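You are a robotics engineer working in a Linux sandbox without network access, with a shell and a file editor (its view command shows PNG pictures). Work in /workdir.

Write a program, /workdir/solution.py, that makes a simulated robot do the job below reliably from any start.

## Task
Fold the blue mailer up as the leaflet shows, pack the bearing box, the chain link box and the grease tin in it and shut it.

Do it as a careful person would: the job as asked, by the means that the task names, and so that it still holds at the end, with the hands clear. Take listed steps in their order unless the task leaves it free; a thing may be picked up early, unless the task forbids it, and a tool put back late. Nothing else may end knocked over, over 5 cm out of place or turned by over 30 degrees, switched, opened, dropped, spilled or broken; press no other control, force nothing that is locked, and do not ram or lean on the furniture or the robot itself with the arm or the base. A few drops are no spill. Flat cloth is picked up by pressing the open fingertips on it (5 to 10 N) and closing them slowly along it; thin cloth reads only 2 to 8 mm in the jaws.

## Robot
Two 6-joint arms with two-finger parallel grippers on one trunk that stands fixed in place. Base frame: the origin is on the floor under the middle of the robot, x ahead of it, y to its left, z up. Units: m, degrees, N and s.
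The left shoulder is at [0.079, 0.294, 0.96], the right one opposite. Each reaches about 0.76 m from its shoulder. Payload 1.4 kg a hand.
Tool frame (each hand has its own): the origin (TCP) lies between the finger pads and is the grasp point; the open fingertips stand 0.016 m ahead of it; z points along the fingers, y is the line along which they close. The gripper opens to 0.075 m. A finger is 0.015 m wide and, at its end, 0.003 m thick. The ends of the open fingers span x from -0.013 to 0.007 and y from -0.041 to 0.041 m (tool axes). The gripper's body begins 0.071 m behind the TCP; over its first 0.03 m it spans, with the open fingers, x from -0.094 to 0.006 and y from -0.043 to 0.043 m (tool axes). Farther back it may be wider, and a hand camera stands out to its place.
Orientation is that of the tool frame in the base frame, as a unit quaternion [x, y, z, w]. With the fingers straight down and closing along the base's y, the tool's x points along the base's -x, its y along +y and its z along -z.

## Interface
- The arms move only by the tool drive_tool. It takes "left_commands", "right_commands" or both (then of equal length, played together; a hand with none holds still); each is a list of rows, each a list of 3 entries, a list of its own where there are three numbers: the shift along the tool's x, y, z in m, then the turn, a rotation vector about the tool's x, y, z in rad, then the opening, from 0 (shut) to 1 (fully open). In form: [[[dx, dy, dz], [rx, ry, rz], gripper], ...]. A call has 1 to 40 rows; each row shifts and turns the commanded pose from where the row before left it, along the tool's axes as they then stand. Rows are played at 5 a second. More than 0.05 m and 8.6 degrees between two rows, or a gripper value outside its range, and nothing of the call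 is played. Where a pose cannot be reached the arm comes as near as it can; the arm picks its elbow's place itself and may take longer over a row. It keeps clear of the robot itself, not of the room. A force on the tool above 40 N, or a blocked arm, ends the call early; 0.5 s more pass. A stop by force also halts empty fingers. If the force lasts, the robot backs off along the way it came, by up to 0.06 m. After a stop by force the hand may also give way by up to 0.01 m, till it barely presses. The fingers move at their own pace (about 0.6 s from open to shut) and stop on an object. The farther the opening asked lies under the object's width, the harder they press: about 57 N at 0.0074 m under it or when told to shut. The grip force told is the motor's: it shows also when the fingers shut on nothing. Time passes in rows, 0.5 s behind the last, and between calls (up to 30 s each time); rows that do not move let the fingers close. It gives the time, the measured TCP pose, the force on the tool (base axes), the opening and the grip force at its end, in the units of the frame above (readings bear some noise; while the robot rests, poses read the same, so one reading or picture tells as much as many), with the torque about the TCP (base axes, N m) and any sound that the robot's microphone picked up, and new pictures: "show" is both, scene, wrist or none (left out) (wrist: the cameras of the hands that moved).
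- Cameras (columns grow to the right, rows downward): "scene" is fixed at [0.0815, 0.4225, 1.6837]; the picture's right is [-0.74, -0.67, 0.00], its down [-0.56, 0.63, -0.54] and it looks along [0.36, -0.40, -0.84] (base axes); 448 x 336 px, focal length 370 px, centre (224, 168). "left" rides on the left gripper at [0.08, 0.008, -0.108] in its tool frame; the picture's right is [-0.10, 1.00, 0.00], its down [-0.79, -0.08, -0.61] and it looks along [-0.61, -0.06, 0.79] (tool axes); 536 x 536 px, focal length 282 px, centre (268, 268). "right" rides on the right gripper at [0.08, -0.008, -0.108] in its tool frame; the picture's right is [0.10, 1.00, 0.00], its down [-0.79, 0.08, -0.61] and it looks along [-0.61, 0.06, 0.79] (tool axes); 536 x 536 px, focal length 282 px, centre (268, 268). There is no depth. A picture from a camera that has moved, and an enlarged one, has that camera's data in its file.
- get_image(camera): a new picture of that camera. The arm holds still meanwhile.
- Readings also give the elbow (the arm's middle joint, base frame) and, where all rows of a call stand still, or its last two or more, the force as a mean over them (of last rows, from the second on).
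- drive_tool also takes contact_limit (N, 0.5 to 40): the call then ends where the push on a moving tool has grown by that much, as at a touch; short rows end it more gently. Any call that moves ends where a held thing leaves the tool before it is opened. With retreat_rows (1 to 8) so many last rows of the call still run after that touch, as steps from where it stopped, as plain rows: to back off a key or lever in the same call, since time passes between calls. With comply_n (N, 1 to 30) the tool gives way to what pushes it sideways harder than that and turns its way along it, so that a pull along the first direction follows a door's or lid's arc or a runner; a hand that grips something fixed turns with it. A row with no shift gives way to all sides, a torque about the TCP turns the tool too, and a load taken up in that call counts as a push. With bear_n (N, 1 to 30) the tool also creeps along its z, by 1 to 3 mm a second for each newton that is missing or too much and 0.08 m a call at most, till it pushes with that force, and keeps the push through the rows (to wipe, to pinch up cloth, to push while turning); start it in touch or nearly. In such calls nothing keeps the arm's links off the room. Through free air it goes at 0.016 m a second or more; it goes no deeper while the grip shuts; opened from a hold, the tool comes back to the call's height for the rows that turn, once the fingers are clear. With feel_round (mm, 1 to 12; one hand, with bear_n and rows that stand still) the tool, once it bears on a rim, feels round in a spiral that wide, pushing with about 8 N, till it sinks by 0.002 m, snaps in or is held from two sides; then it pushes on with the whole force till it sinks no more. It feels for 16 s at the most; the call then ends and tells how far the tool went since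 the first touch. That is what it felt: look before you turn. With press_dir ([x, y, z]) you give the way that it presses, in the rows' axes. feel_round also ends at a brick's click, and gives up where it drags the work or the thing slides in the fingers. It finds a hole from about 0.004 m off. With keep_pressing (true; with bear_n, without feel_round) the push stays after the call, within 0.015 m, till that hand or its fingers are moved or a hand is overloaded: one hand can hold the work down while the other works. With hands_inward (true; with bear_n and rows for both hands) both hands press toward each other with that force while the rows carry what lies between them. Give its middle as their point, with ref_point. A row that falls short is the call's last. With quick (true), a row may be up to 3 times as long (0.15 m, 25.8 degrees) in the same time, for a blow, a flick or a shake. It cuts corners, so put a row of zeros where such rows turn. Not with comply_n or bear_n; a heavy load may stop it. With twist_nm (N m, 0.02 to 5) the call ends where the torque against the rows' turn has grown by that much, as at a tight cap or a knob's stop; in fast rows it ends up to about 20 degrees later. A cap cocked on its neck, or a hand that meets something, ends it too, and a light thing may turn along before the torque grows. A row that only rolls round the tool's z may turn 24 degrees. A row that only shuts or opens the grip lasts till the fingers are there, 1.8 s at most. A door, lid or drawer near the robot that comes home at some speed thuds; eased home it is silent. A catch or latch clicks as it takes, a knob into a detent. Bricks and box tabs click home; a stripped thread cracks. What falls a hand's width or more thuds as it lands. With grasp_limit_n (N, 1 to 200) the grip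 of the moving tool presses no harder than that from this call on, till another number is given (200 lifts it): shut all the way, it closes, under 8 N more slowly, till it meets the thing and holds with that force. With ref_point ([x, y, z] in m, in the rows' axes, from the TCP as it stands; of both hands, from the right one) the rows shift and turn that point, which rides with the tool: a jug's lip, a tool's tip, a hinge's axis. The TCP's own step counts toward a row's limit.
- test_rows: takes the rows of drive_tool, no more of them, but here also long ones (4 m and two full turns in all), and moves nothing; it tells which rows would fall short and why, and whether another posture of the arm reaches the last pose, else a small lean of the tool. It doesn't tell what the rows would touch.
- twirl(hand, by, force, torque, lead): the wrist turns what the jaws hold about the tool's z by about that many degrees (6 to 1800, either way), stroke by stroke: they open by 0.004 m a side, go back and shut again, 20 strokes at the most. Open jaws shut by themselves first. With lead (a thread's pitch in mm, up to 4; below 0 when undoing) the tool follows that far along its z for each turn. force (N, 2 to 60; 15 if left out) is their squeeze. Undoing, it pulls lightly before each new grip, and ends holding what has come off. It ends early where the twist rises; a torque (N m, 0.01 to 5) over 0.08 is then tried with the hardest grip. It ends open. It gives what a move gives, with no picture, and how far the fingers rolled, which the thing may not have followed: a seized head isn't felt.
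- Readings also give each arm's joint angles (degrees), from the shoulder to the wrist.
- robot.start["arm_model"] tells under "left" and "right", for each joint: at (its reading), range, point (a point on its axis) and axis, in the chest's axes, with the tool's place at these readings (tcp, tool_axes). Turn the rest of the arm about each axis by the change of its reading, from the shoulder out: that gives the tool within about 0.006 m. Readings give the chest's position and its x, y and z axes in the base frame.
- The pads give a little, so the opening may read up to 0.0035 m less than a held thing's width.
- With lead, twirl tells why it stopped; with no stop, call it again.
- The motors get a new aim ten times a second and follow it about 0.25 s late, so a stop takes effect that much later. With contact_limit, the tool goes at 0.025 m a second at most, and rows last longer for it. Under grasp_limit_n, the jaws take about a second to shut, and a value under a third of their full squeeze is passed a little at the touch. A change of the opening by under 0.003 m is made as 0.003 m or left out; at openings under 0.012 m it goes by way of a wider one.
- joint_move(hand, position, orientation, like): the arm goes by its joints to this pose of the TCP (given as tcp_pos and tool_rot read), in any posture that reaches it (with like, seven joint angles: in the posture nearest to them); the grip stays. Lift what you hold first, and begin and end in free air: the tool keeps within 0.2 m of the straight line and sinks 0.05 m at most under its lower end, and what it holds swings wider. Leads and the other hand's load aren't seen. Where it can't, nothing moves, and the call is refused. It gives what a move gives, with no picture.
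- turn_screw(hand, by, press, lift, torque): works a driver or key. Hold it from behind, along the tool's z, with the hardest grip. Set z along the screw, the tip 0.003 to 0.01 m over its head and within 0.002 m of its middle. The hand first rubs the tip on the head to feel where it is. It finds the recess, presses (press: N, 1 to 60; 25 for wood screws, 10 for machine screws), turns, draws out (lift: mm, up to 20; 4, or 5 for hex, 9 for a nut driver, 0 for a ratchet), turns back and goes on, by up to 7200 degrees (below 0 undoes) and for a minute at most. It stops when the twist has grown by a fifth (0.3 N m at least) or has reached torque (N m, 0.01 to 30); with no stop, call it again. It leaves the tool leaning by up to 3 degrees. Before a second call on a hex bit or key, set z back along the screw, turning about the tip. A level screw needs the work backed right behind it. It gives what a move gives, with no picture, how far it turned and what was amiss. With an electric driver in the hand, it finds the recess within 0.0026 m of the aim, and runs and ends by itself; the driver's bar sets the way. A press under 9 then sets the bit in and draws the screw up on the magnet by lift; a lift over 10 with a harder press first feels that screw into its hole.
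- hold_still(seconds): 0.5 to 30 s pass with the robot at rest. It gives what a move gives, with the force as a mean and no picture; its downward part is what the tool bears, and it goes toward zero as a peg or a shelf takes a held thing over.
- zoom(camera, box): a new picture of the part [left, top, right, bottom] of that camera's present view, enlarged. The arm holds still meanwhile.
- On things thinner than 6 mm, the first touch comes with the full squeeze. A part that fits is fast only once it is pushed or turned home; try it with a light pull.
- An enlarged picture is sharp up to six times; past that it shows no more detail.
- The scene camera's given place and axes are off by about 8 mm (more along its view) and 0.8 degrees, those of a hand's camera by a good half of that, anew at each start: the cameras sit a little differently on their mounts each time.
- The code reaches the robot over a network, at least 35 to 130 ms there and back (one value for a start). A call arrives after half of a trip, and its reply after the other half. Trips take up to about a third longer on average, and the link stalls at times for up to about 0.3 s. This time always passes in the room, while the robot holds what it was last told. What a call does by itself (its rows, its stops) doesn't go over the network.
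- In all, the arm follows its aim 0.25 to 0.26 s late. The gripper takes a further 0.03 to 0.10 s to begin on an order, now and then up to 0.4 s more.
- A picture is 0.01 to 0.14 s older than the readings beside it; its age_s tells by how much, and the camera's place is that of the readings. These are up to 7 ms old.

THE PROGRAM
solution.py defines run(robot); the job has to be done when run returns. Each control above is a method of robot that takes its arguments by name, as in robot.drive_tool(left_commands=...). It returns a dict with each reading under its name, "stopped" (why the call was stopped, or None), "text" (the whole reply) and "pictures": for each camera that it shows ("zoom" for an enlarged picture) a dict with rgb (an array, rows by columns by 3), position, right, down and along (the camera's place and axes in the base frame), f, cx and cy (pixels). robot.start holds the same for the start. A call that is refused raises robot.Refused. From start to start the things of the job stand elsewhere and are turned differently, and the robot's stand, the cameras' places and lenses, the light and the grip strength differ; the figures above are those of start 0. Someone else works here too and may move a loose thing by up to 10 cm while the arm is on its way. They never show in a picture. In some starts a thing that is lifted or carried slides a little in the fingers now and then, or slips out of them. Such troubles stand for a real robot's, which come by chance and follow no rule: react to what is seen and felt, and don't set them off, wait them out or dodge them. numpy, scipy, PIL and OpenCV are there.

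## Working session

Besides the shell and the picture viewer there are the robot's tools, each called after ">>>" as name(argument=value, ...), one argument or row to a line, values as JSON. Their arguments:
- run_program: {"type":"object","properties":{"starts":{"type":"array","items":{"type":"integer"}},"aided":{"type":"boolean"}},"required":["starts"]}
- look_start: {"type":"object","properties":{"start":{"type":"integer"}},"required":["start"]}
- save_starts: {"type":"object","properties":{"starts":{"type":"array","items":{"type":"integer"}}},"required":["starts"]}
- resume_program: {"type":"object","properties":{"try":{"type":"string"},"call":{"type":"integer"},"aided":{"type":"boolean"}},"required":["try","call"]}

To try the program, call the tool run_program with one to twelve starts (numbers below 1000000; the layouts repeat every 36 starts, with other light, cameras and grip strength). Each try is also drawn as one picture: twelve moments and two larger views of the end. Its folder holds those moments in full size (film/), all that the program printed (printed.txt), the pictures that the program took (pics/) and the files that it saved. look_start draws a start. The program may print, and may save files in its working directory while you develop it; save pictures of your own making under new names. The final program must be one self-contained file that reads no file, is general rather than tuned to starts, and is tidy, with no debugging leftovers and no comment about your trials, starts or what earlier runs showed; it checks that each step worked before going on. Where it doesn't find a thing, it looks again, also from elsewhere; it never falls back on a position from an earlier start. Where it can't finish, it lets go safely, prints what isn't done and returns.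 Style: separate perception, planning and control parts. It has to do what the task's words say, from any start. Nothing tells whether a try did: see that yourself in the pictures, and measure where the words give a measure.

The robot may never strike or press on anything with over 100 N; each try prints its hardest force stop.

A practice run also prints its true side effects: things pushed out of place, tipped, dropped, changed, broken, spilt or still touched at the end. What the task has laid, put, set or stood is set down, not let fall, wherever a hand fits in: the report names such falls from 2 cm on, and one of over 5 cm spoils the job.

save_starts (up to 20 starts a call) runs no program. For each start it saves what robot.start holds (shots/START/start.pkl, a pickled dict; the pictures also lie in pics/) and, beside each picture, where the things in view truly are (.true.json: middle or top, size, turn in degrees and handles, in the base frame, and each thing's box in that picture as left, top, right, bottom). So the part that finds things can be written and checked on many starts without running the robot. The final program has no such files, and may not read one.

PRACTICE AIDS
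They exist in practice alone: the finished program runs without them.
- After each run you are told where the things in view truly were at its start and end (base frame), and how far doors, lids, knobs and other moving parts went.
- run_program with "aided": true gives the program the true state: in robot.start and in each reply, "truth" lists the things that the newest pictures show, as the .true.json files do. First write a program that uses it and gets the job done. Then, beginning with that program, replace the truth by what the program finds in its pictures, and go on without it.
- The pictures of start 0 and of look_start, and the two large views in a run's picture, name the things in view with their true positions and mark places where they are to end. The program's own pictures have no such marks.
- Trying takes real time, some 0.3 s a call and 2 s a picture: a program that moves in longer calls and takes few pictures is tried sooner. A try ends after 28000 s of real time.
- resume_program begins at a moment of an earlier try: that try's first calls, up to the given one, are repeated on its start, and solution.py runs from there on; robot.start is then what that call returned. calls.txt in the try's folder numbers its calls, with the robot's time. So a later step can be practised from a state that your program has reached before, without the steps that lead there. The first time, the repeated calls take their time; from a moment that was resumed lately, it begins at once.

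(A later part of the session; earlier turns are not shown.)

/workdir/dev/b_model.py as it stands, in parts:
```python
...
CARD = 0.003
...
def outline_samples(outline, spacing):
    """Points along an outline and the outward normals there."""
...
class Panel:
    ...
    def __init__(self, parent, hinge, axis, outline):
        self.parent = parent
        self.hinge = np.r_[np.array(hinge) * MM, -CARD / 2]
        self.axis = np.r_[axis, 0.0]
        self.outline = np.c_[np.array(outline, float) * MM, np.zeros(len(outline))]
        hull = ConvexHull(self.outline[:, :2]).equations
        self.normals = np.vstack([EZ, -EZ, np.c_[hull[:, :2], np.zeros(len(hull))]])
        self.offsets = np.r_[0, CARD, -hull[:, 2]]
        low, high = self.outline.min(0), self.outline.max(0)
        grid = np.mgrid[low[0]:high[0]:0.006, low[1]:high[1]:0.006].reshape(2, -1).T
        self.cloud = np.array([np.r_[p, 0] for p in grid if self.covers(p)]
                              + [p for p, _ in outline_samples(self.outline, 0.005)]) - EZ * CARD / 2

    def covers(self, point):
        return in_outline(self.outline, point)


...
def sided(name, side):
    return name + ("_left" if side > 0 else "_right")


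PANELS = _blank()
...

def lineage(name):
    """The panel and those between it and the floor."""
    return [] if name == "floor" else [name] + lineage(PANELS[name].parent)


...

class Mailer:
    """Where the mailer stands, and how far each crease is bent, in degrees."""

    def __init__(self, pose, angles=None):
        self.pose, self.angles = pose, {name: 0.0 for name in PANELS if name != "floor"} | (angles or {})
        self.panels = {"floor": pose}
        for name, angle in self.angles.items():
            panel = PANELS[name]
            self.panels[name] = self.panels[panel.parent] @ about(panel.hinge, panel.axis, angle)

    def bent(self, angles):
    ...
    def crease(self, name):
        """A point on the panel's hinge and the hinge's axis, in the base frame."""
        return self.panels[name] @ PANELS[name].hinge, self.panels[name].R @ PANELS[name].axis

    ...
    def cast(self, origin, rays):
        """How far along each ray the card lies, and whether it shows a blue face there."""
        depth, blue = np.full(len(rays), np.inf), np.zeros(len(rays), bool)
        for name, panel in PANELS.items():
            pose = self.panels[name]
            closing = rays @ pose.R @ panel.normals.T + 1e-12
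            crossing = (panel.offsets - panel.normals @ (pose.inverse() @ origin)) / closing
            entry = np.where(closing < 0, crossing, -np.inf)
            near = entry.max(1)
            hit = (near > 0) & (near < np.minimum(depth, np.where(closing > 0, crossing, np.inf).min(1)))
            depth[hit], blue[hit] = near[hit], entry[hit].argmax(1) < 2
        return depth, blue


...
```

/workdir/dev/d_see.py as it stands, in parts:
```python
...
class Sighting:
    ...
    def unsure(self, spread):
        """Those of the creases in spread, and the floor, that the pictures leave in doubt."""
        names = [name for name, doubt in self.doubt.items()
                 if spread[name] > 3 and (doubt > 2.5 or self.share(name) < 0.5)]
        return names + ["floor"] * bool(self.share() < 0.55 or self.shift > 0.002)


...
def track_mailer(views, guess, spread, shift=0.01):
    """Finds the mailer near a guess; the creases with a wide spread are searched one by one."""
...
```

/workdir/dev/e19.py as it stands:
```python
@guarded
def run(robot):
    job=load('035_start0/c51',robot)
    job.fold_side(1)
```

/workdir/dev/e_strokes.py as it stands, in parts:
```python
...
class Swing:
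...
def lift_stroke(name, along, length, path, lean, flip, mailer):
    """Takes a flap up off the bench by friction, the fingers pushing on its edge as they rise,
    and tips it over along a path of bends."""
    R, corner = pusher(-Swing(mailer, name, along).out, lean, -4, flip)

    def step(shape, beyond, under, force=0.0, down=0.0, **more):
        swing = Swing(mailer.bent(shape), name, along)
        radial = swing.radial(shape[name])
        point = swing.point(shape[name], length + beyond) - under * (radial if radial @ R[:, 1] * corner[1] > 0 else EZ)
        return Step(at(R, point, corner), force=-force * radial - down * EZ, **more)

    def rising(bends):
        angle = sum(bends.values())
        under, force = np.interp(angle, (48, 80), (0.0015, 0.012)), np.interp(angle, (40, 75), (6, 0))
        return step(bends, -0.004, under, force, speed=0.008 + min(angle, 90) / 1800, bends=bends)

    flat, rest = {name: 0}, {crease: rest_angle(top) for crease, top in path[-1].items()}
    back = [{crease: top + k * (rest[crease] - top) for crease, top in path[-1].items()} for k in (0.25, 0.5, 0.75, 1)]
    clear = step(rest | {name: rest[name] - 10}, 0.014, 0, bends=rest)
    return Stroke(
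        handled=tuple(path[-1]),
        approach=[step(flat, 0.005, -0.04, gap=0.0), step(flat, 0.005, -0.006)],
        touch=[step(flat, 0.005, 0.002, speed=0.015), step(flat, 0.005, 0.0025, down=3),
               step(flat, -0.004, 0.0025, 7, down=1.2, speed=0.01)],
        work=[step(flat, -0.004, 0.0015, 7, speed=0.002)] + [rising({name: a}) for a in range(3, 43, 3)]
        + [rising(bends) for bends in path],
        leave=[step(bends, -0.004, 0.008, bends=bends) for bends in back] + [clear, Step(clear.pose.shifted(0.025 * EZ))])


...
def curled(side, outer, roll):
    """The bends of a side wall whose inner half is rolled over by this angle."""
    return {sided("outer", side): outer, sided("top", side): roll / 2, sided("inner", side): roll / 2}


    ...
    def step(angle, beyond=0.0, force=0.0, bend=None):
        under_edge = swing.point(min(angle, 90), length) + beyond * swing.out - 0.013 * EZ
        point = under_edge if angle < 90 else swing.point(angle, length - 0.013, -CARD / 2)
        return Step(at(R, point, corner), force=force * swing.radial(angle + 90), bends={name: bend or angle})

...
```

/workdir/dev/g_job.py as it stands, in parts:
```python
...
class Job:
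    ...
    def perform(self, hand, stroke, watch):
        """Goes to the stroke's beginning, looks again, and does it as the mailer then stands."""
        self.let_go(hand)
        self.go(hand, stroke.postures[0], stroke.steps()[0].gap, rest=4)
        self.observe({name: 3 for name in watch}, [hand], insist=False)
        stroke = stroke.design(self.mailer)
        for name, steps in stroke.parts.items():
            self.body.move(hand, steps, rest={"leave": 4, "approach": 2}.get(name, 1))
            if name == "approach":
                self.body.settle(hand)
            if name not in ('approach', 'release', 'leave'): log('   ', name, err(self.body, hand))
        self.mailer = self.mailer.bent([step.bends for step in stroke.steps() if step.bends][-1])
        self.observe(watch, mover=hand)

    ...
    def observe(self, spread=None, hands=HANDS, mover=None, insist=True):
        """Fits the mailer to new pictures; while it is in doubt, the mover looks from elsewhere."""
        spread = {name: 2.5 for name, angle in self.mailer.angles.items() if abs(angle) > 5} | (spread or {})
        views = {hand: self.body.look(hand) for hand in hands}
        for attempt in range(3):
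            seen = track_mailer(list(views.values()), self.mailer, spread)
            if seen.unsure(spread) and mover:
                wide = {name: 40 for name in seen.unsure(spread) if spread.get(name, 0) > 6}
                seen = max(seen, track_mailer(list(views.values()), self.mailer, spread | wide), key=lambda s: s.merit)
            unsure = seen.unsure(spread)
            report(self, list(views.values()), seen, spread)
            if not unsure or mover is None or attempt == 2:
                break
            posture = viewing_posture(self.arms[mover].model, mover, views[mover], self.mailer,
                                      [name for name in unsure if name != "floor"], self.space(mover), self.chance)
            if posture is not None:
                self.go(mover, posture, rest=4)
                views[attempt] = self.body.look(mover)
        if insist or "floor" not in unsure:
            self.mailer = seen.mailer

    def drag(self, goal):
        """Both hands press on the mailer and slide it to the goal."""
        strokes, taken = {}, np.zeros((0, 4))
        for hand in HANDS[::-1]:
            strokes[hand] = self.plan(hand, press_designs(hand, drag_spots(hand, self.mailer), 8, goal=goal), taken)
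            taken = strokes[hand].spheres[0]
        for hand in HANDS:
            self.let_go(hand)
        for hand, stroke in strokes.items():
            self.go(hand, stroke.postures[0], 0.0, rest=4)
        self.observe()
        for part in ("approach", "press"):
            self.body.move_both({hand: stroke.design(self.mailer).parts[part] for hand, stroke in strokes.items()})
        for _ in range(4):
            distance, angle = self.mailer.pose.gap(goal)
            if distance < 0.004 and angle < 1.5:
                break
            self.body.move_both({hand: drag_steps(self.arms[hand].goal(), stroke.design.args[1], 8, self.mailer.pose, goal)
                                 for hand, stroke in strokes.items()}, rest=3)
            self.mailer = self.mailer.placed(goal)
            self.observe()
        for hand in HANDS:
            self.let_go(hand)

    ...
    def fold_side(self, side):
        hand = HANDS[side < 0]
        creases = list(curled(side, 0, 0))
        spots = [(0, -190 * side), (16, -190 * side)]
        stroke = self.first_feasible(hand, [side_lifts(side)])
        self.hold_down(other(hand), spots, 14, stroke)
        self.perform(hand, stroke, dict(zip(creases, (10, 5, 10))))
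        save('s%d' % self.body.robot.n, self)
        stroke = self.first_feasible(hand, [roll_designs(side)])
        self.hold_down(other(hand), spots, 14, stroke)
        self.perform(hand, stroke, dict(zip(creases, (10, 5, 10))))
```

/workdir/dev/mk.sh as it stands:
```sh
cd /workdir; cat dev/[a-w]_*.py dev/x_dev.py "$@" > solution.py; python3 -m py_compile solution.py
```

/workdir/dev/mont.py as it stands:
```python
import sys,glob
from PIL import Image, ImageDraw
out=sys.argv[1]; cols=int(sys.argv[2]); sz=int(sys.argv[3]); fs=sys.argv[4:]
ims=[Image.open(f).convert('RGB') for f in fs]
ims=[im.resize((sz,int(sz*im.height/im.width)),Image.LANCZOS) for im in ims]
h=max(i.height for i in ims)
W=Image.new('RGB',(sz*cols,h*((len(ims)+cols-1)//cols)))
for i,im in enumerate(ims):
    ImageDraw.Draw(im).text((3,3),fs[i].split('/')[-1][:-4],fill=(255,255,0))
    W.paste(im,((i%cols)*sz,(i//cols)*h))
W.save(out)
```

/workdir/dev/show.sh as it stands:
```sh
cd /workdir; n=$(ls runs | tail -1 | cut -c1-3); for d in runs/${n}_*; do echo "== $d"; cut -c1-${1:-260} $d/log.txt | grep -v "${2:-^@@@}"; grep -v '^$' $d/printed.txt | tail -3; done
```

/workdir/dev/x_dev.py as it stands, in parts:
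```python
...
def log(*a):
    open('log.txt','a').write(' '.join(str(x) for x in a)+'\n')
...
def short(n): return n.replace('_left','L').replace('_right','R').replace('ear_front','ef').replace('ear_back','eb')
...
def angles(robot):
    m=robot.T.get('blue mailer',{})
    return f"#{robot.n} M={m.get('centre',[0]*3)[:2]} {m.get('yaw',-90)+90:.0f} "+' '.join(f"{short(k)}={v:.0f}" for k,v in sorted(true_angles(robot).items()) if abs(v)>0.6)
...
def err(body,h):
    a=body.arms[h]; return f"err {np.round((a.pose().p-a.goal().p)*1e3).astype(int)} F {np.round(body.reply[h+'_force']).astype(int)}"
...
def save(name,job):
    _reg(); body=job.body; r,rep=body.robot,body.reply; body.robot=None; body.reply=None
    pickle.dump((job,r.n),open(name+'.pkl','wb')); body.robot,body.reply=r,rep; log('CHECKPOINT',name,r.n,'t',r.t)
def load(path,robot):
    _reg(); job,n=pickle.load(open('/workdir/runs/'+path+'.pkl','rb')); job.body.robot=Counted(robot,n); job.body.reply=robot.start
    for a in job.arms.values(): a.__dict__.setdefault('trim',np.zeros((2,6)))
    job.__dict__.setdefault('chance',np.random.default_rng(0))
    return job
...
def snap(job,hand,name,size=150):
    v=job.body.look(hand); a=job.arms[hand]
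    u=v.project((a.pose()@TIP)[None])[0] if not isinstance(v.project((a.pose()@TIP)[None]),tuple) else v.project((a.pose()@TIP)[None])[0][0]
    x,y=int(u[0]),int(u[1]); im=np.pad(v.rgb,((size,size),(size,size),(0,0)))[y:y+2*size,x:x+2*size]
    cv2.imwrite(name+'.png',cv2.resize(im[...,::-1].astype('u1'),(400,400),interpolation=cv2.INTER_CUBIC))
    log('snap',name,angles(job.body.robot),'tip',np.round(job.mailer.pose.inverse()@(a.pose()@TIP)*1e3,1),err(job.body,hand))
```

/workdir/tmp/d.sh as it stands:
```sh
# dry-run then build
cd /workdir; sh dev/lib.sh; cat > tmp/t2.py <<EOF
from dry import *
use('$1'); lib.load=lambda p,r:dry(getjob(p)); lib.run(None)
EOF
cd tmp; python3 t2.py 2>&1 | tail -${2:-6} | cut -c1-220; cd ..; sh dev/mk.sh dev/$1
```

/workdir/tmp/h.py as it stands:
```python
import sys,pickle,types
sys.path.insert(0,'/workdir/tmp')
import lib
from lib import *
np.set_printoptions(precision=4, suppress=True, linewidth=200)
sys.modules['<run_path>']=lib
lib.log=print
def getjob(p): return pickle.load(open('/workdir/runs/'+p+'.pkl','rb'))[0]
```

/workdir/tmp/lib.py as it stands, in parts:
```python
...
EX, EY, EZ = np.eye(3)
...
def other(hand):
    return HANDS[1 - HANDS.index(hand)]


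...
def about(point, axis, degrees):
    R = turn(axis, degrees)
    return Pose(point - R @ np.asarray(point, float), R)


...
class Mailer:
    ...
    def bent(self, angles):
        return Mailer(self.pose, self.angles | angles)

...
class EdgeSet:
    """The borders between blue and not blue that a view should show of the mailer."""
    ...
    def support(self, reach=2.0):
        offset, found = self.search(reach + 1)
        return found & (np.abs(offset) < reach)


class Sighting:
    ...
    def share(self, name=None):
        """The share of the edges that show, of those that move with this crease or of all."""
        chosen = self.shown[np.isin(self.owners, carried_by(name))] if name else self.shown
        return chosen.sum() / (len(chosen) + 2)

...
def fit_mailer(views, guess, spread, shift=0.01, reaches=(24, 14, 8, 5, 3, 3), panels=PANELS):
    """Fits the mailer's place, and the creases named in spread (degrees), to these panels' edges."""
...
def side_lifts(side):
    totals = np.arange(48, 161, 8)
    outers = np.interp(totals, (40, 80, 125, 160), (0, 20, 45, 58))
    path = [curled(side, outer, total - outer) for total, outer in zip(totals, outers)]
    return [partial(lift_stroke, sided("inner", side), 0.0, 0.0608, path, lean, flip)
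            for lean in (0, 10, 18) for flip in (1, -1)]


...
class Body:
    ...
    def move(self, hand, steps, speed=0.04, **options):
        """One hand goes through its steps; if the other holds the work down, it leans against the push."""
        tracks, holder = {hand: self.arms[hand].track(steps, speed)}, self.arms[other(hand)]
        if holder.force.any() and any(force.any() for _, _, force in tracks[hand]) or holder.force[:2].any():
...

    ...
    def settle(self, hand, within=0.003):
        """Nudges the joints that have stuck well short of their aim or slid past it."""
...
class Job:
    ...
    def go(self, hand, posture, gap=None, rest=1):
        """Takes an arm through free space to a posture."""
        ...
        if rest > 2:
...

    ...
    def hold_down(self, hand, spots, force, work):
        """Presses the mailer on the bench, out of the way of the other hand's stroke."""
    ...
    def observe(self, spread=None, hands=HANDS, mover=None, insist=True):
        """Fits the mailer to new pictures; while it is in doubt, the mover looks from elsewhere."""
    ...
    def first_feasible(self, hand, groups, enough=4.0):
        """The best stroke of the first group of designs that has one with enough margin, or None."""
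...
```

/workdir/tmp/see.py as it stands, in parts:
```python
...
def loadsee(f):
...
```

```bash
cd /workdir; cat > dev/e20.py <<'E'
@guarded
def run(robot):
    job=load('035_start0/c51',robot); hand='left'
    stroke = job.first_feasible(hand, [side_lifts(1)])
    job.hold_down('right', [(0,-190)], 14, stroke)
    job.go(hand, stroke.postures[0], 0.0, rest=4)
    job.observe({}, [hand], insist=False)
    save('p',job)
    P=stroke.design(job.mailer).parts
    job.body.move(hand,P['approach'],rest=2); job.body.settle(hand)
    job.body.move(hand,P['touch'][:2],rest=3); snap(job,hand,'a0',60)
    job.body.move(hand,P['touch'][2:],rest=3); snap(job,hand,'a1',60)
    for k in range(4):
        job.body.move(hand,P['work'][k:k+1],rest=3); snap(job,hand,'a%d'%(k+2),60)
E
sh dev/mk.sh dev/e20.py
```

```text
(no output)
```

>>> resume_program(
  try="035_start0",
  call=227,
  aided=true,
)

```text
start 0: the program ran to its end; ended at 570 s after 19 calls; force stops 0; side effects: spares mailer right inner is still touched; spares mailer left inner is still touched; picture: runs/037_start0/film.png
truly, at the start (base frame, m): blue mailer middle [0.488, 0.246, 0.741], turned -85.0 degrees; bearing box middle [0.511, -0.099, 0.752], turned -27.0 degrees; blue mailer inside top [0.492, 0.246, 0.743], turned -85.0 degrees; chain link box middle [0.473, -0.162, 0.752], turned -34.0 degrees; grease tin middle [0.436, -0.224, 0.753], turned -31.0 degrees; blue mailer front wall middle [0.401, 0.238, 0.741], turned to 0.0 degrees (shut 90.0, open 0.0); blue mailer right front ear middle [0.412, 0.124, 0.741], turned to -0.0 degrees (shut 90.0, open 0.0); blue mailer left front ear middle [0.392, 0.353, 0.741], turned to -0.0 degrees (shut 90.0, open 0.0);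 blue mailer right outer wall middle [0.499, 0.121, 0.741], turned to -0.0 degrees (shut 90.0, open 0.0); blue mailer right wall top middle [0.502, 0.087, 0.741], turned to 0.0 degrees (shut 90.0, open 0.0); blue mailer left outer wall middle [0.477, 0.37, 0.741], turned to -0.0 degrees (shut 90.0, open 0.0); blue mailer right inner wall middle [0.505, 0.053, 0.741], turned to 0.0 degrees (shut 90.0, open 0.0); blue mailer back wall middle [0.576, 0.254, 0.741], turned to -0.0 degrees (shut 90.0, open 0.0); blue mailer left wall top middle [0.474, 0.405, 0.741], turned to 0.0 degrees (shut 90.0, open 0.0); blue mailer right back ear middle [0.584, 0.139, 0.741], turned to 0.0 degrees (shut 90.0, open 0.0); blue mailer left inner wall middle [0.471, 0.439, 0.741], turned to 0.0 degrees (shut 90.0, open 0.0)
truly, at the end (base frame, m): blue mailer middle [0.377, 0.239, 0.742], turned -85.0 degrees; blue mailer right inner wall middle [0.393, 0.045, 0.741], turned to 0.2 degrees (shut 90.0, open 0.0); blue mailer right wall top middle [0.39, 0.079, 0.741], turned to -0.1 degrees (shut 90.0, open 0.0); blue mailer left inner wall middle [0.361, 0.432, 0.746], turned to 3.6 degrees (shut 90.0, open 0.0); blue mailer right outer wall middle [0.387, 0.114, 0.742], turned to -0.1 degrees (shut 90.0, open 0.0); blue mailer left wall top middle [0.364, 0.398, 0.742], turned to 3.6 degrees (shut 90.0, open 0.0); blue mailer right front ear middle [0.32, 0.118, 0.77], turned to -1.0 degrees (shut 90.0, open 0.0); blue mailer left outer wall middle [0.367, 0.363, 0.742], turned to 0.2 degrees (shut 90.0, open 0.0); blue mailer right back ear middle [0.46, 0.131, 0.767], turned to -12.2 degrees (shut 90.0, open 0.0); blue mailer left front ear middle [0.327, 0.328, 0.778], turned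 to 82.0 degrees (shut 90.0, open 0.0); blue mailer left back ear middle [0.415, 0.334, 0.779], turned to 85.9 degrees (shut 90.0, open 0.0); blue mailer right lid wing middle [0.489, 0.142, 0.85], turned to -0.7 degrees (shut 90.0, open 0.0); blue mailer left lid wing middle [0.472, 0.352, 0.85], turned to -0.3 degrees (shut 90.0, open 0.0); blue mailer front wall middle [0.31, 0.233, 0.771], turned to 71.0 degrees (shut 90.0, open 0.0); blue mailer back wall middle [0.446, 0.244, 0.771], turned to 66.3 degrees (shut 90.0, open 0.0); spares tray middle [0.473, -0.162, 0.745], turned -31.0 degrees
truly, parts that move: blue mailer front wall turns from 90 (shut) to 0 (open) degrees: 0 at the start, 0 to 71 on the way, 71 at the end; blue mailer right front ear turns from 90 (shut) to 0 (open) degrees: -0 at the start, -1 to -0 on the way, -1 at the end; blue mailer left front ear turns from 90 (shut) to 0 (open) degrees: -0 at the start, -0 to 82 on the way, 82 at the end; blue mailer right outer wall turns from 90 (shut) to 0 (open) degrees: -0 at the start, -0.1 to -0 on the way, -0.1 at the end; blue mailer right wall top turns from 90 (shut) to 0 (open) degrees: 0 at the start, -0.1 to 0 on the way, -0.1 at the end; blue mailer left outer wall turns from 90 (shut) to 0 (open) degrees: -0 at the start, -0 to 0.2 on the way, 0.2 at the end; blue mailer right inner wall turns from 90 (shut) to 0 (open) degrees: 0 at the start, 0 to 0.2 on the way, 0.2 at the end; blue mailer back wall turns from 90 (shut) to 0 (open) degrees: -0 at the start, -0 to 66.3 on the way, 66.3 at the end
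```

```bash
cd /workdir; sh dev/show.sh 200 'settle\|press_stroke\|^hold'; python3 dev/mont.py tmp/m.png 3 330 runs/037_start0/a?.png
```

```text
== runs/037_start0
plan left lift_stroke inner_left 0.0 0.061 0 -1 m17
      #228 M=[0.377, 0.239, 0.742] 5.0 t0
  see#233 [0.37  0.235] 4.5 s0.96/102 
CHECKPOINT p 233 t 554.5
snap a0 #236 M=[0.377, 0.239] 5 back=66 ebL=86 ebR=-12 efL=82 efR=-1 front=71 wingR=-1 tip [ -0.6 231.6  -4.2] err [-1  1  0] F [ 2 -1  8]
snap a1 #238 M=[0.377, 0.239] 5 back=66 ebL=86 ebR=-12 efL=82 efR=-1 front=71 wingR=-1 tip [ -1.7 223.1  -4.2] err [ 0 -1  1] F [2 8 1]
snap a2 #240 M=[0.377, 0.239] 5 back=66 ebL=86 ebR=-12 efL=82 efR=-1 front=71 wingR=-1 tip [ -1.4 223.3  -2.8] err [-2  0  0] F [ 0  8 -2]
snap a3 #242 M=[0.377, 0.239] 5 back=66 ebL=86 ebR=-12 efL=82 efR=-1 front=71 innerL=2 topL=2 wingR=-1 tip [ -1.4 223.3  -0.5] err [-1  1  0] F [-1  6 -1]
snap a4 #244 M=[0.377, 0.239] 5 back=66 ebL=86 ebR=-12 efL=82 efR=-1 front=71 innerL=2 topL=2 wingR=-1 tip [ -1.7 223.2   0.9] err [-2  1 -2] F [-1  6 -1]
      #245 innerL=4 topL=4
snap a5 #246 M=[0.377, 0.239] 5 back=66 ebL=86 ebR=-12 efL=82 efR=-1 front=71 innerL=4 topL=4 wingR=-1 tip [ -1.7 222.5   4.7] err [-2  0 -1] F [-2  6 -1]
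```

View /workdir/tmp/m.png

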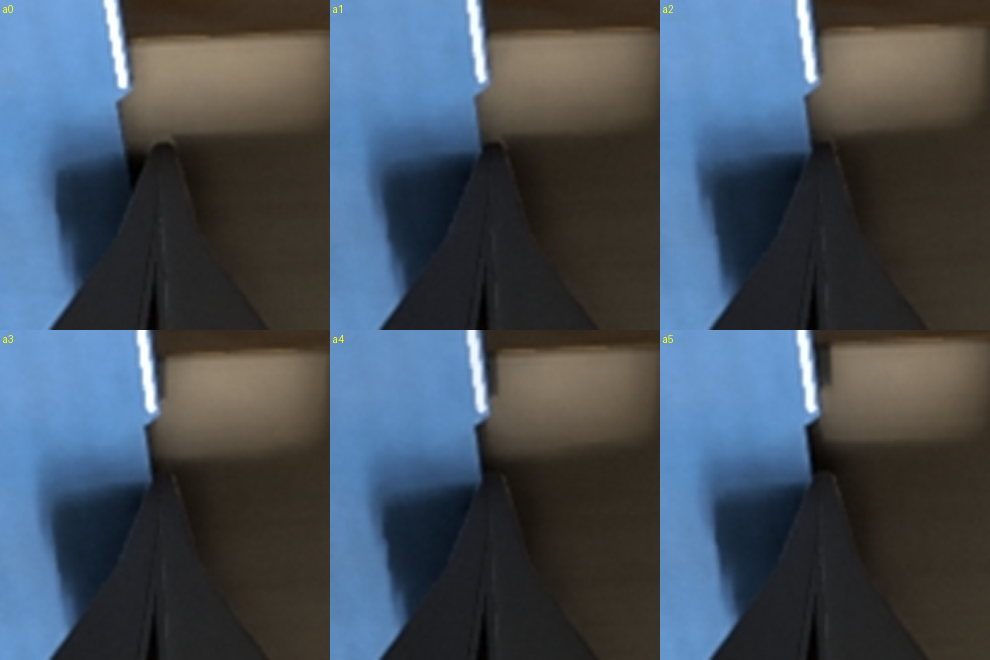

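```bash
cd /workdir; sed -n '/^class EdgeSet/,/^class Calibration/p' dev/d_see.py; sed -n 40,62p dev/d_see.py; cat tmp/see.py
```

```text
class EdgeSet:
    """The borders between blue and not blue that a view should show of the mailer."""

    def __init__(self, view, camera, mailer, names=PANELS):
        owners = np.array([name for name in names for _ in CUT_EDGES[name][0]])
        points = np.vstack([mailer.panels[name] @ CUT_EDGES[name][0] for name in names])
        along = np.vstack([CUT_EDGES[name][1] @ mailer.panels[name].R.T for name in names])
        local = camera.inverse() @ points
        keep = (local[:, 2] > 0.04) & view.shows(view.pixels(local)) & ~view.hidden(points)
        owners, points, along, local = owners[keep], points[keep], along[keep], local[keep]
        pixels, jac = view.pixels(local), view.pixel_jacobian(local) @ camera.R.T
        tangent = np.einsum("nij,nj->ni", jac, along)
        length = np.linalg.norm(tangent, axis=1)
        normal = np.c_[tangent[:, 1], -tangent[:, 0]] / (length[:, None] + 1e-9)
        probes = np.vstack([pixels + k * normal for k in (0, -2.2, -0.5, 0.5, 2.2)])
        depth, blue = mailer.cast(camera.p, view.rays(probes) @ camera.R.T)
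        depth, blue = depth.reshape(5, -1), blue.reshape(5, -1)
        keep = (depth[0] > local[:, 2] - 0.003) & (length * local[:, 2] > 0.25 * view.f)
        keep &= (blue[1] == blue[2]) & (blue[2] != blue[3]) & (blue[3] == blue[4])
        self.view, self.owners, self.points, self.pixels = view, owners[keep], points[keep], pixels[keep]
        self.normal = normal[keep] * np.where(blue[1][keep], 1, -1)[:, None]
        self.slope = np.einsum("ni,nij->nj", self.normal, jac[keep])

    def search(self, reach):
        """Along each normal, the offset in pixels of the border that the picture shows."""
        offsets = np.arange(-reach - 1, reach + 1.01, 0.5)
        line = self.pixels[:, None] + offsets[:, None] * self.normal[:, None]
        chroma, blue = sample(self.view.chroma, line), sample(self.view.blue, line)
        drop = chroma[:, :-4] - chroma[:, 4:]
        drop *= (blue[:, :-4] > 0.5) & (chroma[:, 4:] < 0.62 * chroma[:, :-4])
        offsets = offsets[2:-2]
        score = np.sqrt(np.maximum(drop, 0)) * (1 - 0.45 * np.abs(offsets) / reach)
        rows, best = np.arange(len(line)), score.argmax(1)
        around = np.clip(best[:, None] + np.arange(-2, 3), 0, len(offsets) - 1)
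        weight = np.maximum(chroma[:, 1:-3] - chroma[:, 3:-1], 0)[rows[:, None], around] ** 2 + 1e-6
        return (weight * offsets[around]).sum(1) / weight.sum(1), drop[rows, best] > 9

    def support(self, reach=2.0):
        offset, found = self.search(reach + 1)
        return found & (np.abs(offset) < reach)


class Sighting:
    """A fit of the mailer to some views: its merit, the share of its edges that show, and
    how unsure, in degrees, each fitted crease and, in m, its place still are."""

    def __init__(self, mailer, edge_sets, doubt, shift):
        self.mailer, self.doubt, self.shift = mailer, doubt, shift
        self.owners = np.concatenate([edges.owners for edges in edge_sets])
        self.shown = np.concatenate([edges.support() for edges in edge_sets])
        self.merit = self.shown.sum() - 0.5 * np.sum(~self.shown)

    def share(self, name=None):
        """The share of the edges that show, of those that move with this crease or of all."""
        chosen = self.shown[np.isin(self.owners, carried_by(name))] if name else self.shown
        return chosen.sum() / (len(chosen) + 2)

    def unsure(self, spread):
        """Those of the creases in spread, and the floor, that the pictures leave in doubt."""
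        names = [name for name, doubt in self.doubt.items()
                 if spread[name] > 3 and (doubt > 2.5 or self.share(name) < 0.5)]
        return names + ["floor"] * bool(self.share() < 0.55 or self.shift > 0.002)


def pixel_rates(mailer, names, owners, points, slope):
    """How edge points move in the picture as the mailer shifts and turns and these creases bend."""
    rates = [slope[:, 0], slope[:, 1], np.cross(points - mailer.pose.p, slope)[:, 2]]
    for name in names:
        hinge, axis = mailer.crease(name)
        rates.append(np.isin(owners, carried_by(name)) * (np.cross(points - hinge, slope) @ axis))
    return np.transpose(rates)


def fit_mailer(views, guess, spread, shift=0.01, reaches=(24, 14, 8, 5, 3, 3), panels=PANELS):
    """Fits the mailer's place, and the creases named in spread (degrees), to these panels' edges."""
    names = list(spread)
    first = 3 + len(names)
    firmness = 1 / np.r_[shift, shift, 8 * shift, np.radians(list(spread.values())),
                         np.tile([0.0006] * 3 + [np.radians(0.2)] * 3, len(views))] ** 2
    change = np.zeros(len(firmness))

    def state():
        pose = Pose(guess.pose.p + [*change[:2], 0], exp_rot(change[2] * EZ) @ guess.pose.R)
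        bends = {name: guess.angles[name] + np.degrees(d) for name, d in zip(names, change[3:])}
        fitted = Mailer(pose, guess.angles | bends)
        cameras = [Pose(view.pose.p + d[:3], exp_rot(d[3:]) @ view.pose.R)
                   for view, d in zip(views, change[first:].reshape(-1, 6))]
        return fitted, [EdgeSet(view, camera, fitted, panels) for view, camera in zip(views, cameras)]

    for reach in reaches:
        mailer, edge_sets = state()
        rows, misses = [], []
        for k, edges in enumerate(edge_sets):
            offset, found = edges.search(reach)
            points, slope = edges.points[found], edges.slope[found]
            block = np.zeros((len(points), len(change)))
            block[:, :first] = pixel_rates(mailer, names, edges.owners[found], points, slope)
            block[:, first + 6 * k:first + 6 * k + 6] = -np.c_[slope, np.cross(points - edges.view.pose.p, slope)]
            rows.append(block)
            misses.append(offset[found])
        rows, misses = np.vstack(rows), np.concatenate(misses)
        step, scale = np.zeros(len(change)), max(0.7, reach / 5)
        for k in range(7):
            weight = 1 / (1 + ((misses - rows @ step) / (scale * max(1, 4 - k))) ** 2) / (2 * scale) ** 2
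            info = rows.T @ (rows * weight[:, None]) + np.diag(firmness)
            step = np.linalg.solve(info, rows.T @ (weight * misses) - firmness * change)
        change += step
    sigma = np.sqrt(np.diag(np.linalg.inv(info)))
    return Sighting(*state(), dict(zip(names, np.degrees(sigma[3:]))), max(*sigma[:2], sigma[2] / 8))


def scan_crease(views, mailer, name, spread):
    """The mailer with this crease at the angle, near the present one, at which its edges show best."""
    def merit(bent):
        total = -0.7 * ((bent.angles[name] - mailer.angles[name]) / spread) ** 2
        for view in views:
            offset, found = EdgeSet(view, view.pose, bent).search(6)
            total += np.sum(found / (1 + (offset / 3) ** 2) - 0.3)
        return total

    pace = 2.0 if len(carried_by(name)) > 2 else 4.0
    angles = mailer.angles[name] + np.arange(-2.5 * spread, 2.5 * spread + 1, pace)
    return max((mailer.bent({name: angle}) for angle in angles), key=merit)


def track_mailer(views, guess, spread, shift=0.01):
    """Finds the mailer near a guess; the creases with a wide spread are searched one by one."""
    loose = [name for name in PANELS if spread.get(name, 0) > 6]
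    steady = [name for name in PANELS if not set(lineage(name)) & set(loose)]
    plain = fit_mailer(views, guess, spread, shift)
    if not loose:
        return plain
    mailer = fit_mailer(views, guess, {n: s for n, s in spread.items() if n in steady}, shift, panels=steady).mailer
    for name in loose:
        mailer = scan_crease(views, mailer, name, spread[name])
    return max(plain, fit_mailer(views, mailer, spread, shift, (8, 5, 3, 3)), key=lambda seen: seen.merit)


FINGERTIPS = np.array([[0.0052, -0.039, 0.0158], [0.0052, 0.039, 0.0158]])


def find_fingertips(views, mount):
    """Pixels of the two open fingertips: they are what stays dark in all these pictures."""
    brightest = np.max([view.smooth[..., 2] for view in views], 0)
    tips = []
    for expected in views[0].pixels(mount.inverse() @ FINGERTIPS):
        left, top = (expected - [40, 45]).astype(int)
        patch = cv2.resize(brightest[top:top + 100, left:left + 80], None, fx=4, fy=4,
                           interpolation=cv2.INTER_CUBIC)
        light, dark = np.median(patch[:60]), np.percentile(patch[-60:], 10)
        labels = cv2.connectedComponents((patch < (light + dark) / 2).astype("u1"))[1]
        rows, columns = np.nonzero(labels == np.bincount(labels[-1][labels[-1] > 0], minlength=2).argmax())
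        if light < 1.4 * dark or len(rows) == 0 or rows.min() < 4 or np.sum(rows == rows.min() + 12) > 44:
            return None
        tips.append([left + (columns[rows < rows.min() + 6].mean() + 0.5) / 4, top + rows.min() / 4])
    return np.array(tips)


class Calibration:
    def hidden(self, points):
        """Whether one of the robot's arms stands before these points."""
        sight = points - self.pose.p
        reach = np.linalg.norm(sight, axis=1)[:, None]
        centres = self.blockers[:, :3] - self.pose.p
        along = (sight / reach) @ centres.T
        aside = (centres ** 2).sum(1) - along ** 2
        return ((along > 0.03) & (along < reach) & (aside < (self.blockers[:, 3] + 0.004) ** 2)).any(1)

    def on_plane(self, pixels, height):
        """Where the rays through these pixels meet the level plane at this height."""
        rays = self.rays(pixels) @ self.pose.R.T
        return self.pose.p + rays * (height - self.pose.p[2]) / np.minimum(rays[..., 2:], -1e-3)

    def pixel_jacobian(self, local):
        """Change of the pixels for a shift of points in the camera's frame."""
        jac = np.zeros((len(local), 2, 3))
        jac[:, 0, 0] = jac[:, 1, 1] = self.f / local[:, 2]
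        jac[:, :, 2] = -self.f * local[:, :2] / local[:, 2:] ** 2
        return jac


def sample(image, pixels):
from h import *
import glob,time
exec(open('/workdir/dev/x_dev.py').read().split("TN=")[1].join(["TN=",""]).split("def angles")[0])
def loadsee(f):
    V,p,R,A,T=pickle.load(open(f,'rb'))
    views=[View(v[0],Pose(v[1],v[2]),v[3]) for v in V]
    return views,Mailer(Pose(p,R),A),dict.fromkeys(A,0)|{TN.get(k,k):t['now'] for k,t in T.items() if 'now' in t}
```

```bash
cd /workdir/tmp; cat >> see.py <<'E'
def draw(views,mailers,out,scale=1):
    ims=[]
    for v in views:
        im=cv2.resize(v.rgb[...,::-1].astype('u1'),None,fx=scale,fy=scale,interpolation=cv2.INTER_CUBIC)
        for M,c in zip(mailers,((0,255,0),(0,255,255))):
            e=EdgeSet(v,v.pose,M); ok=e.support()
            for p,o in zip(e.pixels,ok): cv2.circle(im,(int((p[0]+.5)*scale),int((p[1]+.5)*scale)),1,c if o else (0,0,255),-1)
        ims.append(im)
    cv2.imwrite(out,np.hstack(ims))
E
cat > t.py <<'E'
from see import *
views,M,T=loadsee('../runs/035_start0/see205.pkl')
for a in (20,28,50,70,76,80,84,90):
    s=fit_mailer(views,M.bent({'ear_back_left':a}),{'back':4,'ear_back_left':15,'front':2.5},reaches=(8,5,3,3))
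    print(a,round(s.mailer.angles['ear_back_left']),round(s.mailer.angles['back']),s.merit,len(s.shown),(s.owners=='ear_back_left').sum(),s.share('ear_back_left'),s.doubt['ear_back_left'])
draw(views,[M.bent({'ear_back_left':80})],'a.png')
E
python3 t.py
```

```text
20 28 67 173.5 232 15 0.6470588235294118 0.36576790797272185
28 28 67 173.5 232 15 0.6470588235294118 0.3662317085478003
50 49 67 153.0 246 28 0.03333333333333333 14.822615322015293
70 70 67 164.5 229 9 0.09090909090909091 14.998244810746746
76 76 67 166.5 231 11 0.23076923076923078 14.998762218414138
80 80 67 168.5 221 1 0.3333333333333333 14.99880151148084
84 84 67 167.0 221 1 0.0 14.999148549884215
90 90 67 166.5 222 2 0.0 14.999219129537924
```

View /workdir/tmp/a.png

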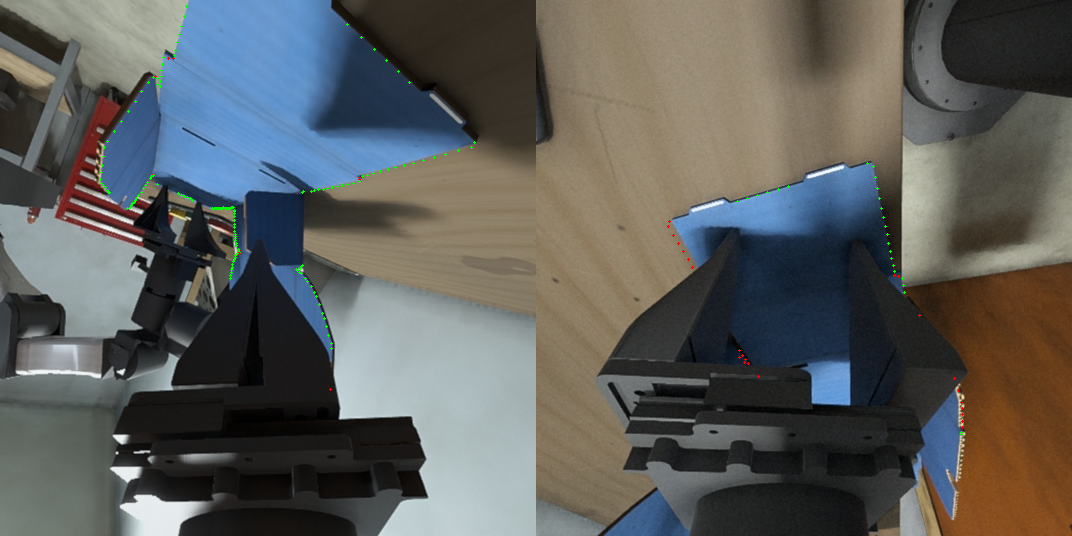

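```bash
cd /workdir/tmp; cat > t.py <<'E'
from see import *
views,M,T=loadsee('../runs/035_start0/see205.pkl')
a=views[0].rgb[160:300,200:340]
views,M,T=loadsee('../runs/036_start0/see242.pkl')
b=views[-1].rgb; 
views,M,T=loadsee('../runs/036_start0/see244.pkl')
c=views[-1].rgb
cv2.imwrite('a.png',np.hstack([cv2.resize(x[...,::-1].astype('u1'),(440,440),interpolation=cv2.INTER_CUBIC) for x in (a,b,c)]))
E
python3 t.py
```

```text
(no output)
```

View /workdir/tmp/a.png

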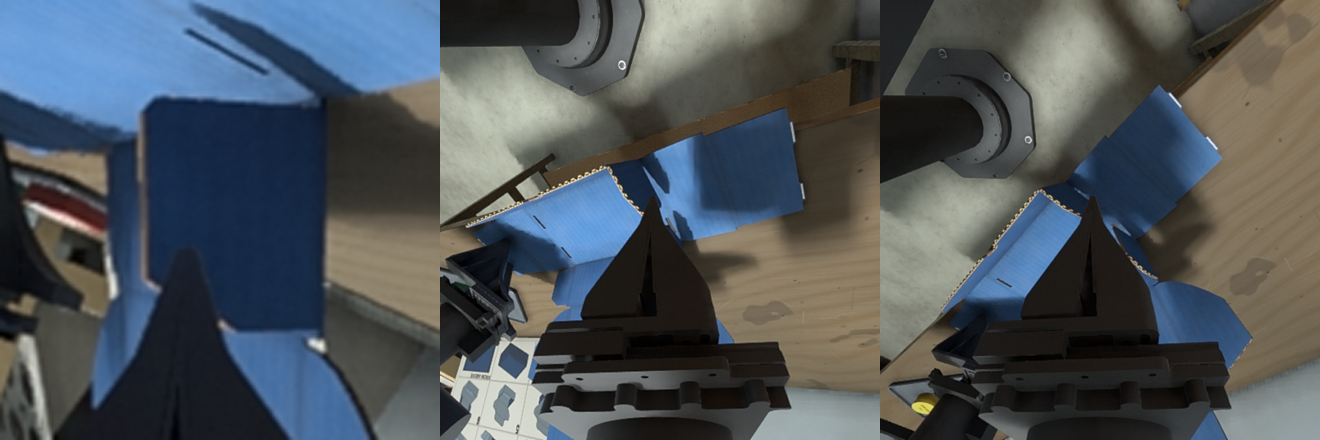

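```bash
cd /workdir; python3 - <<'E'
p='dev/b_model.py'; s=open(p).read()
s=s.replace('''        hull = ConvexHull(self.outline[:, :2]).equations
''','''        hull = ConvexHull(self.outline[:, :2])
        self.side_middles = np.c_[hull.points[hull.simplices].mean(1), np.zeros(len(hull.simplices))]
        hull = hull.equations
''')
a=s.index("def lineage"); b=s.index("class Mailer")
s=s[:a]+'''def crease_of(name):
    """The narrow top of a side wall bends as much as the inner wall does, so they share one angle."""
    return name.replace("top", "inner")


CREASES = [name for name in PANELS if name != "floor" and crease_of(name) == name]


def lineage(name):
    """The creases between the panel and the floor."""
    return [] if name == "floor" else [crease_of(name)] + lineage(PANELS[name].parent)


def carried_by(crease):
    """The panels that move when this crease bends."""
    return [name for name in PANELS if crease in lineage(name)]


def _joined(name, point, normal):
    """Whether the panel goes on into another one at this point of its outline."""
    return any(panel.covers(point + normal * 0.0015) for other, panel in PANELS.items()
               if panel.parent == name or other == PANELS[name].parent)


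def _edges(name):
    """Points on the panel's cut edges and on the outside of its creases, and the edges' directions there."""
    samples = [(p - EZ * depth, np.cross(n, EZ)) for p, n in outline_samples(PANELS[name].outline, 0.005)
               for depth in ((CARD,) if _joined(name, p, n) else (0, CARD))
               if not (abs(p[1]) > 0.22 and 0.016 < abs(p[0]) < 0.044)
               and not (name == "front" and abs(p[1]) < 0.013 and p[0] < -0.1)]
    return np.array([p for p, _ in samples]), np.array([along for _, along in samples])


EDGES = {name: _edges(name) for name in PANELS}
BLUE_FACES = {name: np.array([True, True] + [_joined(name, *side) for side in zip(panel.side_middles, panel.normals[2:])])
              for name, panel in PANELS.items()}


'''+s[b:]
s=s.replace('''        self.pose, self.angles = pose, {name: 0.0 for name in PANELS if name != "floor"} | (angles or {})
        self.panels = {"floor": pose}
        for name, angle in self.angles.items():
            panel = PANELS[name]
            self.panels[name] = self.panels[panel.parent] @ about(panel.hinge, panel.axis, angle)
''','''        self.pose, self.angles = pose, {name: (angles or {}).get(name, 0.0) for name in CREASES}
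        self.panels = {"floor": pose}
        for name, panel in list(PANELS.items())[1:]:
            self.panels[name] = self.panels[panel.parent] @ about(panel.hinge, panel.axis, self.angles[crease_of(name)])
''')
s=s.replace("entry[hit].argmax(1) < 2","BLUE_FACES[name][entry[hit].argmax(1)]")
open(p,'w').write(s)
p='dev/d_see.py'; s=open(p).read()
s=s.replace("CUT_EDGES","EDGES")
s=s.replace('''    for name in names:
        hinge, axis = mailer.crease(name)
        rates.append(np.isin(owners, carried_by(name)) * (np.cross(points - hinge, slope) @ axis))
''','''    for name in names:
        hinges = [mailer.crease(panel) for panel in PANELS if crease_of(panel) == name]
        rates.append(np.isin(owners, carried_by(name)) * sum(np.cross(points - hinge, slope) @ axis for hinge, axis in hinges))
''')
s=s.replace("loose = [name for name in PANELS if spread.get(name, 0) > 6]","loose = [name for name in CREASES if spread.get(name, 0) > 6]")
s=s.replace('pace = 2.0 if len(carried_by(name)) > 2 else 4.0','pace = 2.0 if len(carried_by(name)) > 1 else 4.0')
open(p,'w').write(s)
p='dev/e_strokes.py'; s=open(p).read()
s=s.replace('''{sided("outer", side): outer, sided("top", side): roll / 2, sided("inner", side): roll / 2}''','''{sided("outer", side): outer, sided("inner", side): roll / 2}''')
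s=s.replace("        angle = sum(bends.values())\n","        angle = sum(bends.get(crease, 0) for crease in lineage(name))\n")
s=s.replace("        handled=tuple(path[-1]),\n        approach=[step(flat","        handled=tuple(panel for crease in path[-1] for panel in carried_by(crease)),\n        approach=[step(flat")
a=s.index("        touch=[step(flat"); b=s.index("        work=[step(flat")
s=s[:a]+'''        touch=[step(flat, 0.005, 0.002, speed=0.015)] + [step(flat, 0.005, 0.0025, down=4)] * 3
        + [step(flat, -0.004, 0.0025, 9, down=3, speed=0.01)] * 2 + [step(flat, -0.004, 0.0025, 7.5, down=1.5)] * 2,
'''+s[b:]
open(p,'w').write(s)
p='dev/g_job.py'; s=open(p).read()
s=s.replace("dict(zip(creases, (10, 5, 10)))","dict.fromkeys(creases, 10)")
s=s.replace('''            unsure = seen.unsure(spread)
''','''            unsure = seen.unsure(spread)
            if attempt == 0:
                unsure += [name for name in spread if name not in unsure
                           and abs(seen.mailer.angles[name] - self.mailer.angles[name]) > 5 + spread[name]]
''')
open(p,'w').write(s)
p='dev/x_dev.py'; s=open(p).read()
s=s.replace("    job.__dict__.setdefault('chance'","    job.mailer=job.mailer.bent({})\n    job.__dict__.setdefault('chance'")
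open(p,'w').write(s)
E
sed -i 's/^def getjob.*/def getjob(p):\n    j=pickle.load(open("\/workdir\/runs\/"+p+".pkl","rb"))[0]; j.mailer=j.mailer.bent({}); return j/' tmp/h.py
sh dev/lib.sh; cd tmp; cat > tv.py <<'E'
from see import *
import sys
for f in sorted(sum([glob.glob('../runs/%s/see*.pkl'%d) for d in sys.argv[1:]],[])):
    views,M,T=loadsee(f); t=time.time()
    G=M.bent({k:v+(6 if 'ear' in k else 2)*(abs(v)>5) for k,v in T.items() if v})
    sp={n:(15 if 'ear' in n and a>30 else 10 if n[:3] in('inn','out') else 3) for n,a in G.angles.items() if abs(a)>5}
    s=track_mailer(views,G,sp)
    print(f[8:11],f[-7:-4],'s%.2f/%d'%(s.share(),len(s.shown)),' '.join('%s=%.0f(%.0f)'%(short(n),s.mailer.angles[n],T[n]) for n in sp),s.unsure(sp),'%.1fs'%(time.time()-t))
E
python3 tv.py 035_start0 036_start0
```

```text
035 185 s0.79/259 front=79(79) back=77(77) ebL=7(6) ebR=-10(-12) [] 0.2s
035 190 s0.70/190 front=80(79) back=77(75) ebL=12(6) ebR=-6(-12) [] 0.1s
035 193 s0.75/202 front=79(79) back=74(75) ebL=5(6) ebR=-6(-12) [] 0.1s
035 200 s0.98/214 front=79(0) back=74(74) ebL=6(6) ebR=-12(-12) [] 0.1s
035 205 s0.83/215 front=80(0) back=67(0) ebL=82(80) ebR=-13(-12) ['ear_back_left'] 0.8s
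035 211 s0.94/127 front=79(0) back=67(67) ebL=81(80) ebR=-6(-12) [] 0.3s
035 216 s0.94/270 front=79(0) back=66(66) ebL=86(86) ebR=-10(-12) [] 0.8s
035 222 s0.86/204 front=79(79) back=67(66) ebL=84(86) ebR=-6(-12) [] 0.4s
035 227 s0.94/273 front=72(71) back=66(66) ebL=86(86) efL=82(82) ebR=-10(-12) [] 1.2s
035 232 s0.96/229 front=71(71) back=66(66) ebL=86(86) efL=81(82) ebR=-6(-12) [] 1.1s
035 237 s0.97/146 front=71(71) back=68(67) ebL=86(86) efL=101(82) ebR=-6(-12) ['ear_front_left'] 0.9s
035 240 s0.94/140 front=71(71) back=70(67) ebL=86(86) efL=82(82) ebR=-6(-12) ['ear_front_left'] 0.8s
035 243 s0.96/138 front=71(71) back=70(67) ebL=93(86) efL=96(82) ebR=-6(-12) ['ear_back_left', 'ear_front_left'] 0.8s
036 233 s0.98/119 front=73(71) back=66(66) ebL=85(86) efL=88(82) ebR=-6(-12) ['ear_front_left'] 0.4s
036 240 s0.93/289 front=72(71) back=66(66) ebL=85(86) efL=82(82) ebR=-11(-12) [] 1.2s
036 242 s0.93/509 front=72(71) back=66(66) ebL=86(86) efL=82(82) ebR=-12(-12) [] 2.0s
036 244 s0.92/789 front=72(71) back=66(0) ebL=85(86) efL=82(82) ebR=-12(-12) [] 2.6s
```

```bash
cd /workdir; python3 - <<'E'
p='dev/g_job.py'; s=open(p).read()
s=s.replace("""            if name not in ('approach', 'release', 'leave'): log('   ', name, err(self.body, hand))
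""","""            if name not in ('approach', 'release', 'leave'): log('   ', name, err(self.body, hand))
            if getattr(self,'snaps',0): snap(self,hand,'s%03d%s'%(self.body.robot.n,name))
""")
a=s.index("        stroke = self.first_feasible(hand, [side_lifts(side)])"); b=s.index("        save('s%d'")
s=s[:a]+'''        for _ in range(4):
            if self.mailer.angles[sided("inner", side)] > 10:
                break
            stroke = self.first_feasible(hand, [side_lifts(side)])
            self.hold_down(other(hand), spots, 14, stroke)
            self.perform(hand, stroke, dict.fromkeys(creases, 10))
        self.snaps=1
'''+s[b:]
open(p,'w').write(s)
E
echo "lib.snap=lambda *a:None" >> tmp/dry.py
sh tmp/d.sh e19.py 8
```

```text
plan left lift_stroke inner_left 0.0 0.061 0 -1 m17
hold right (array([ 0.  , -0.19,  0.  ]), (15, 0, 0)) 23.8
plan left roll_stroke 1 0.0 46 15 -1 m29
hold right (array([ 0.  , -0.19,  0.  ]), (15, 0, 0)) 23.8
```

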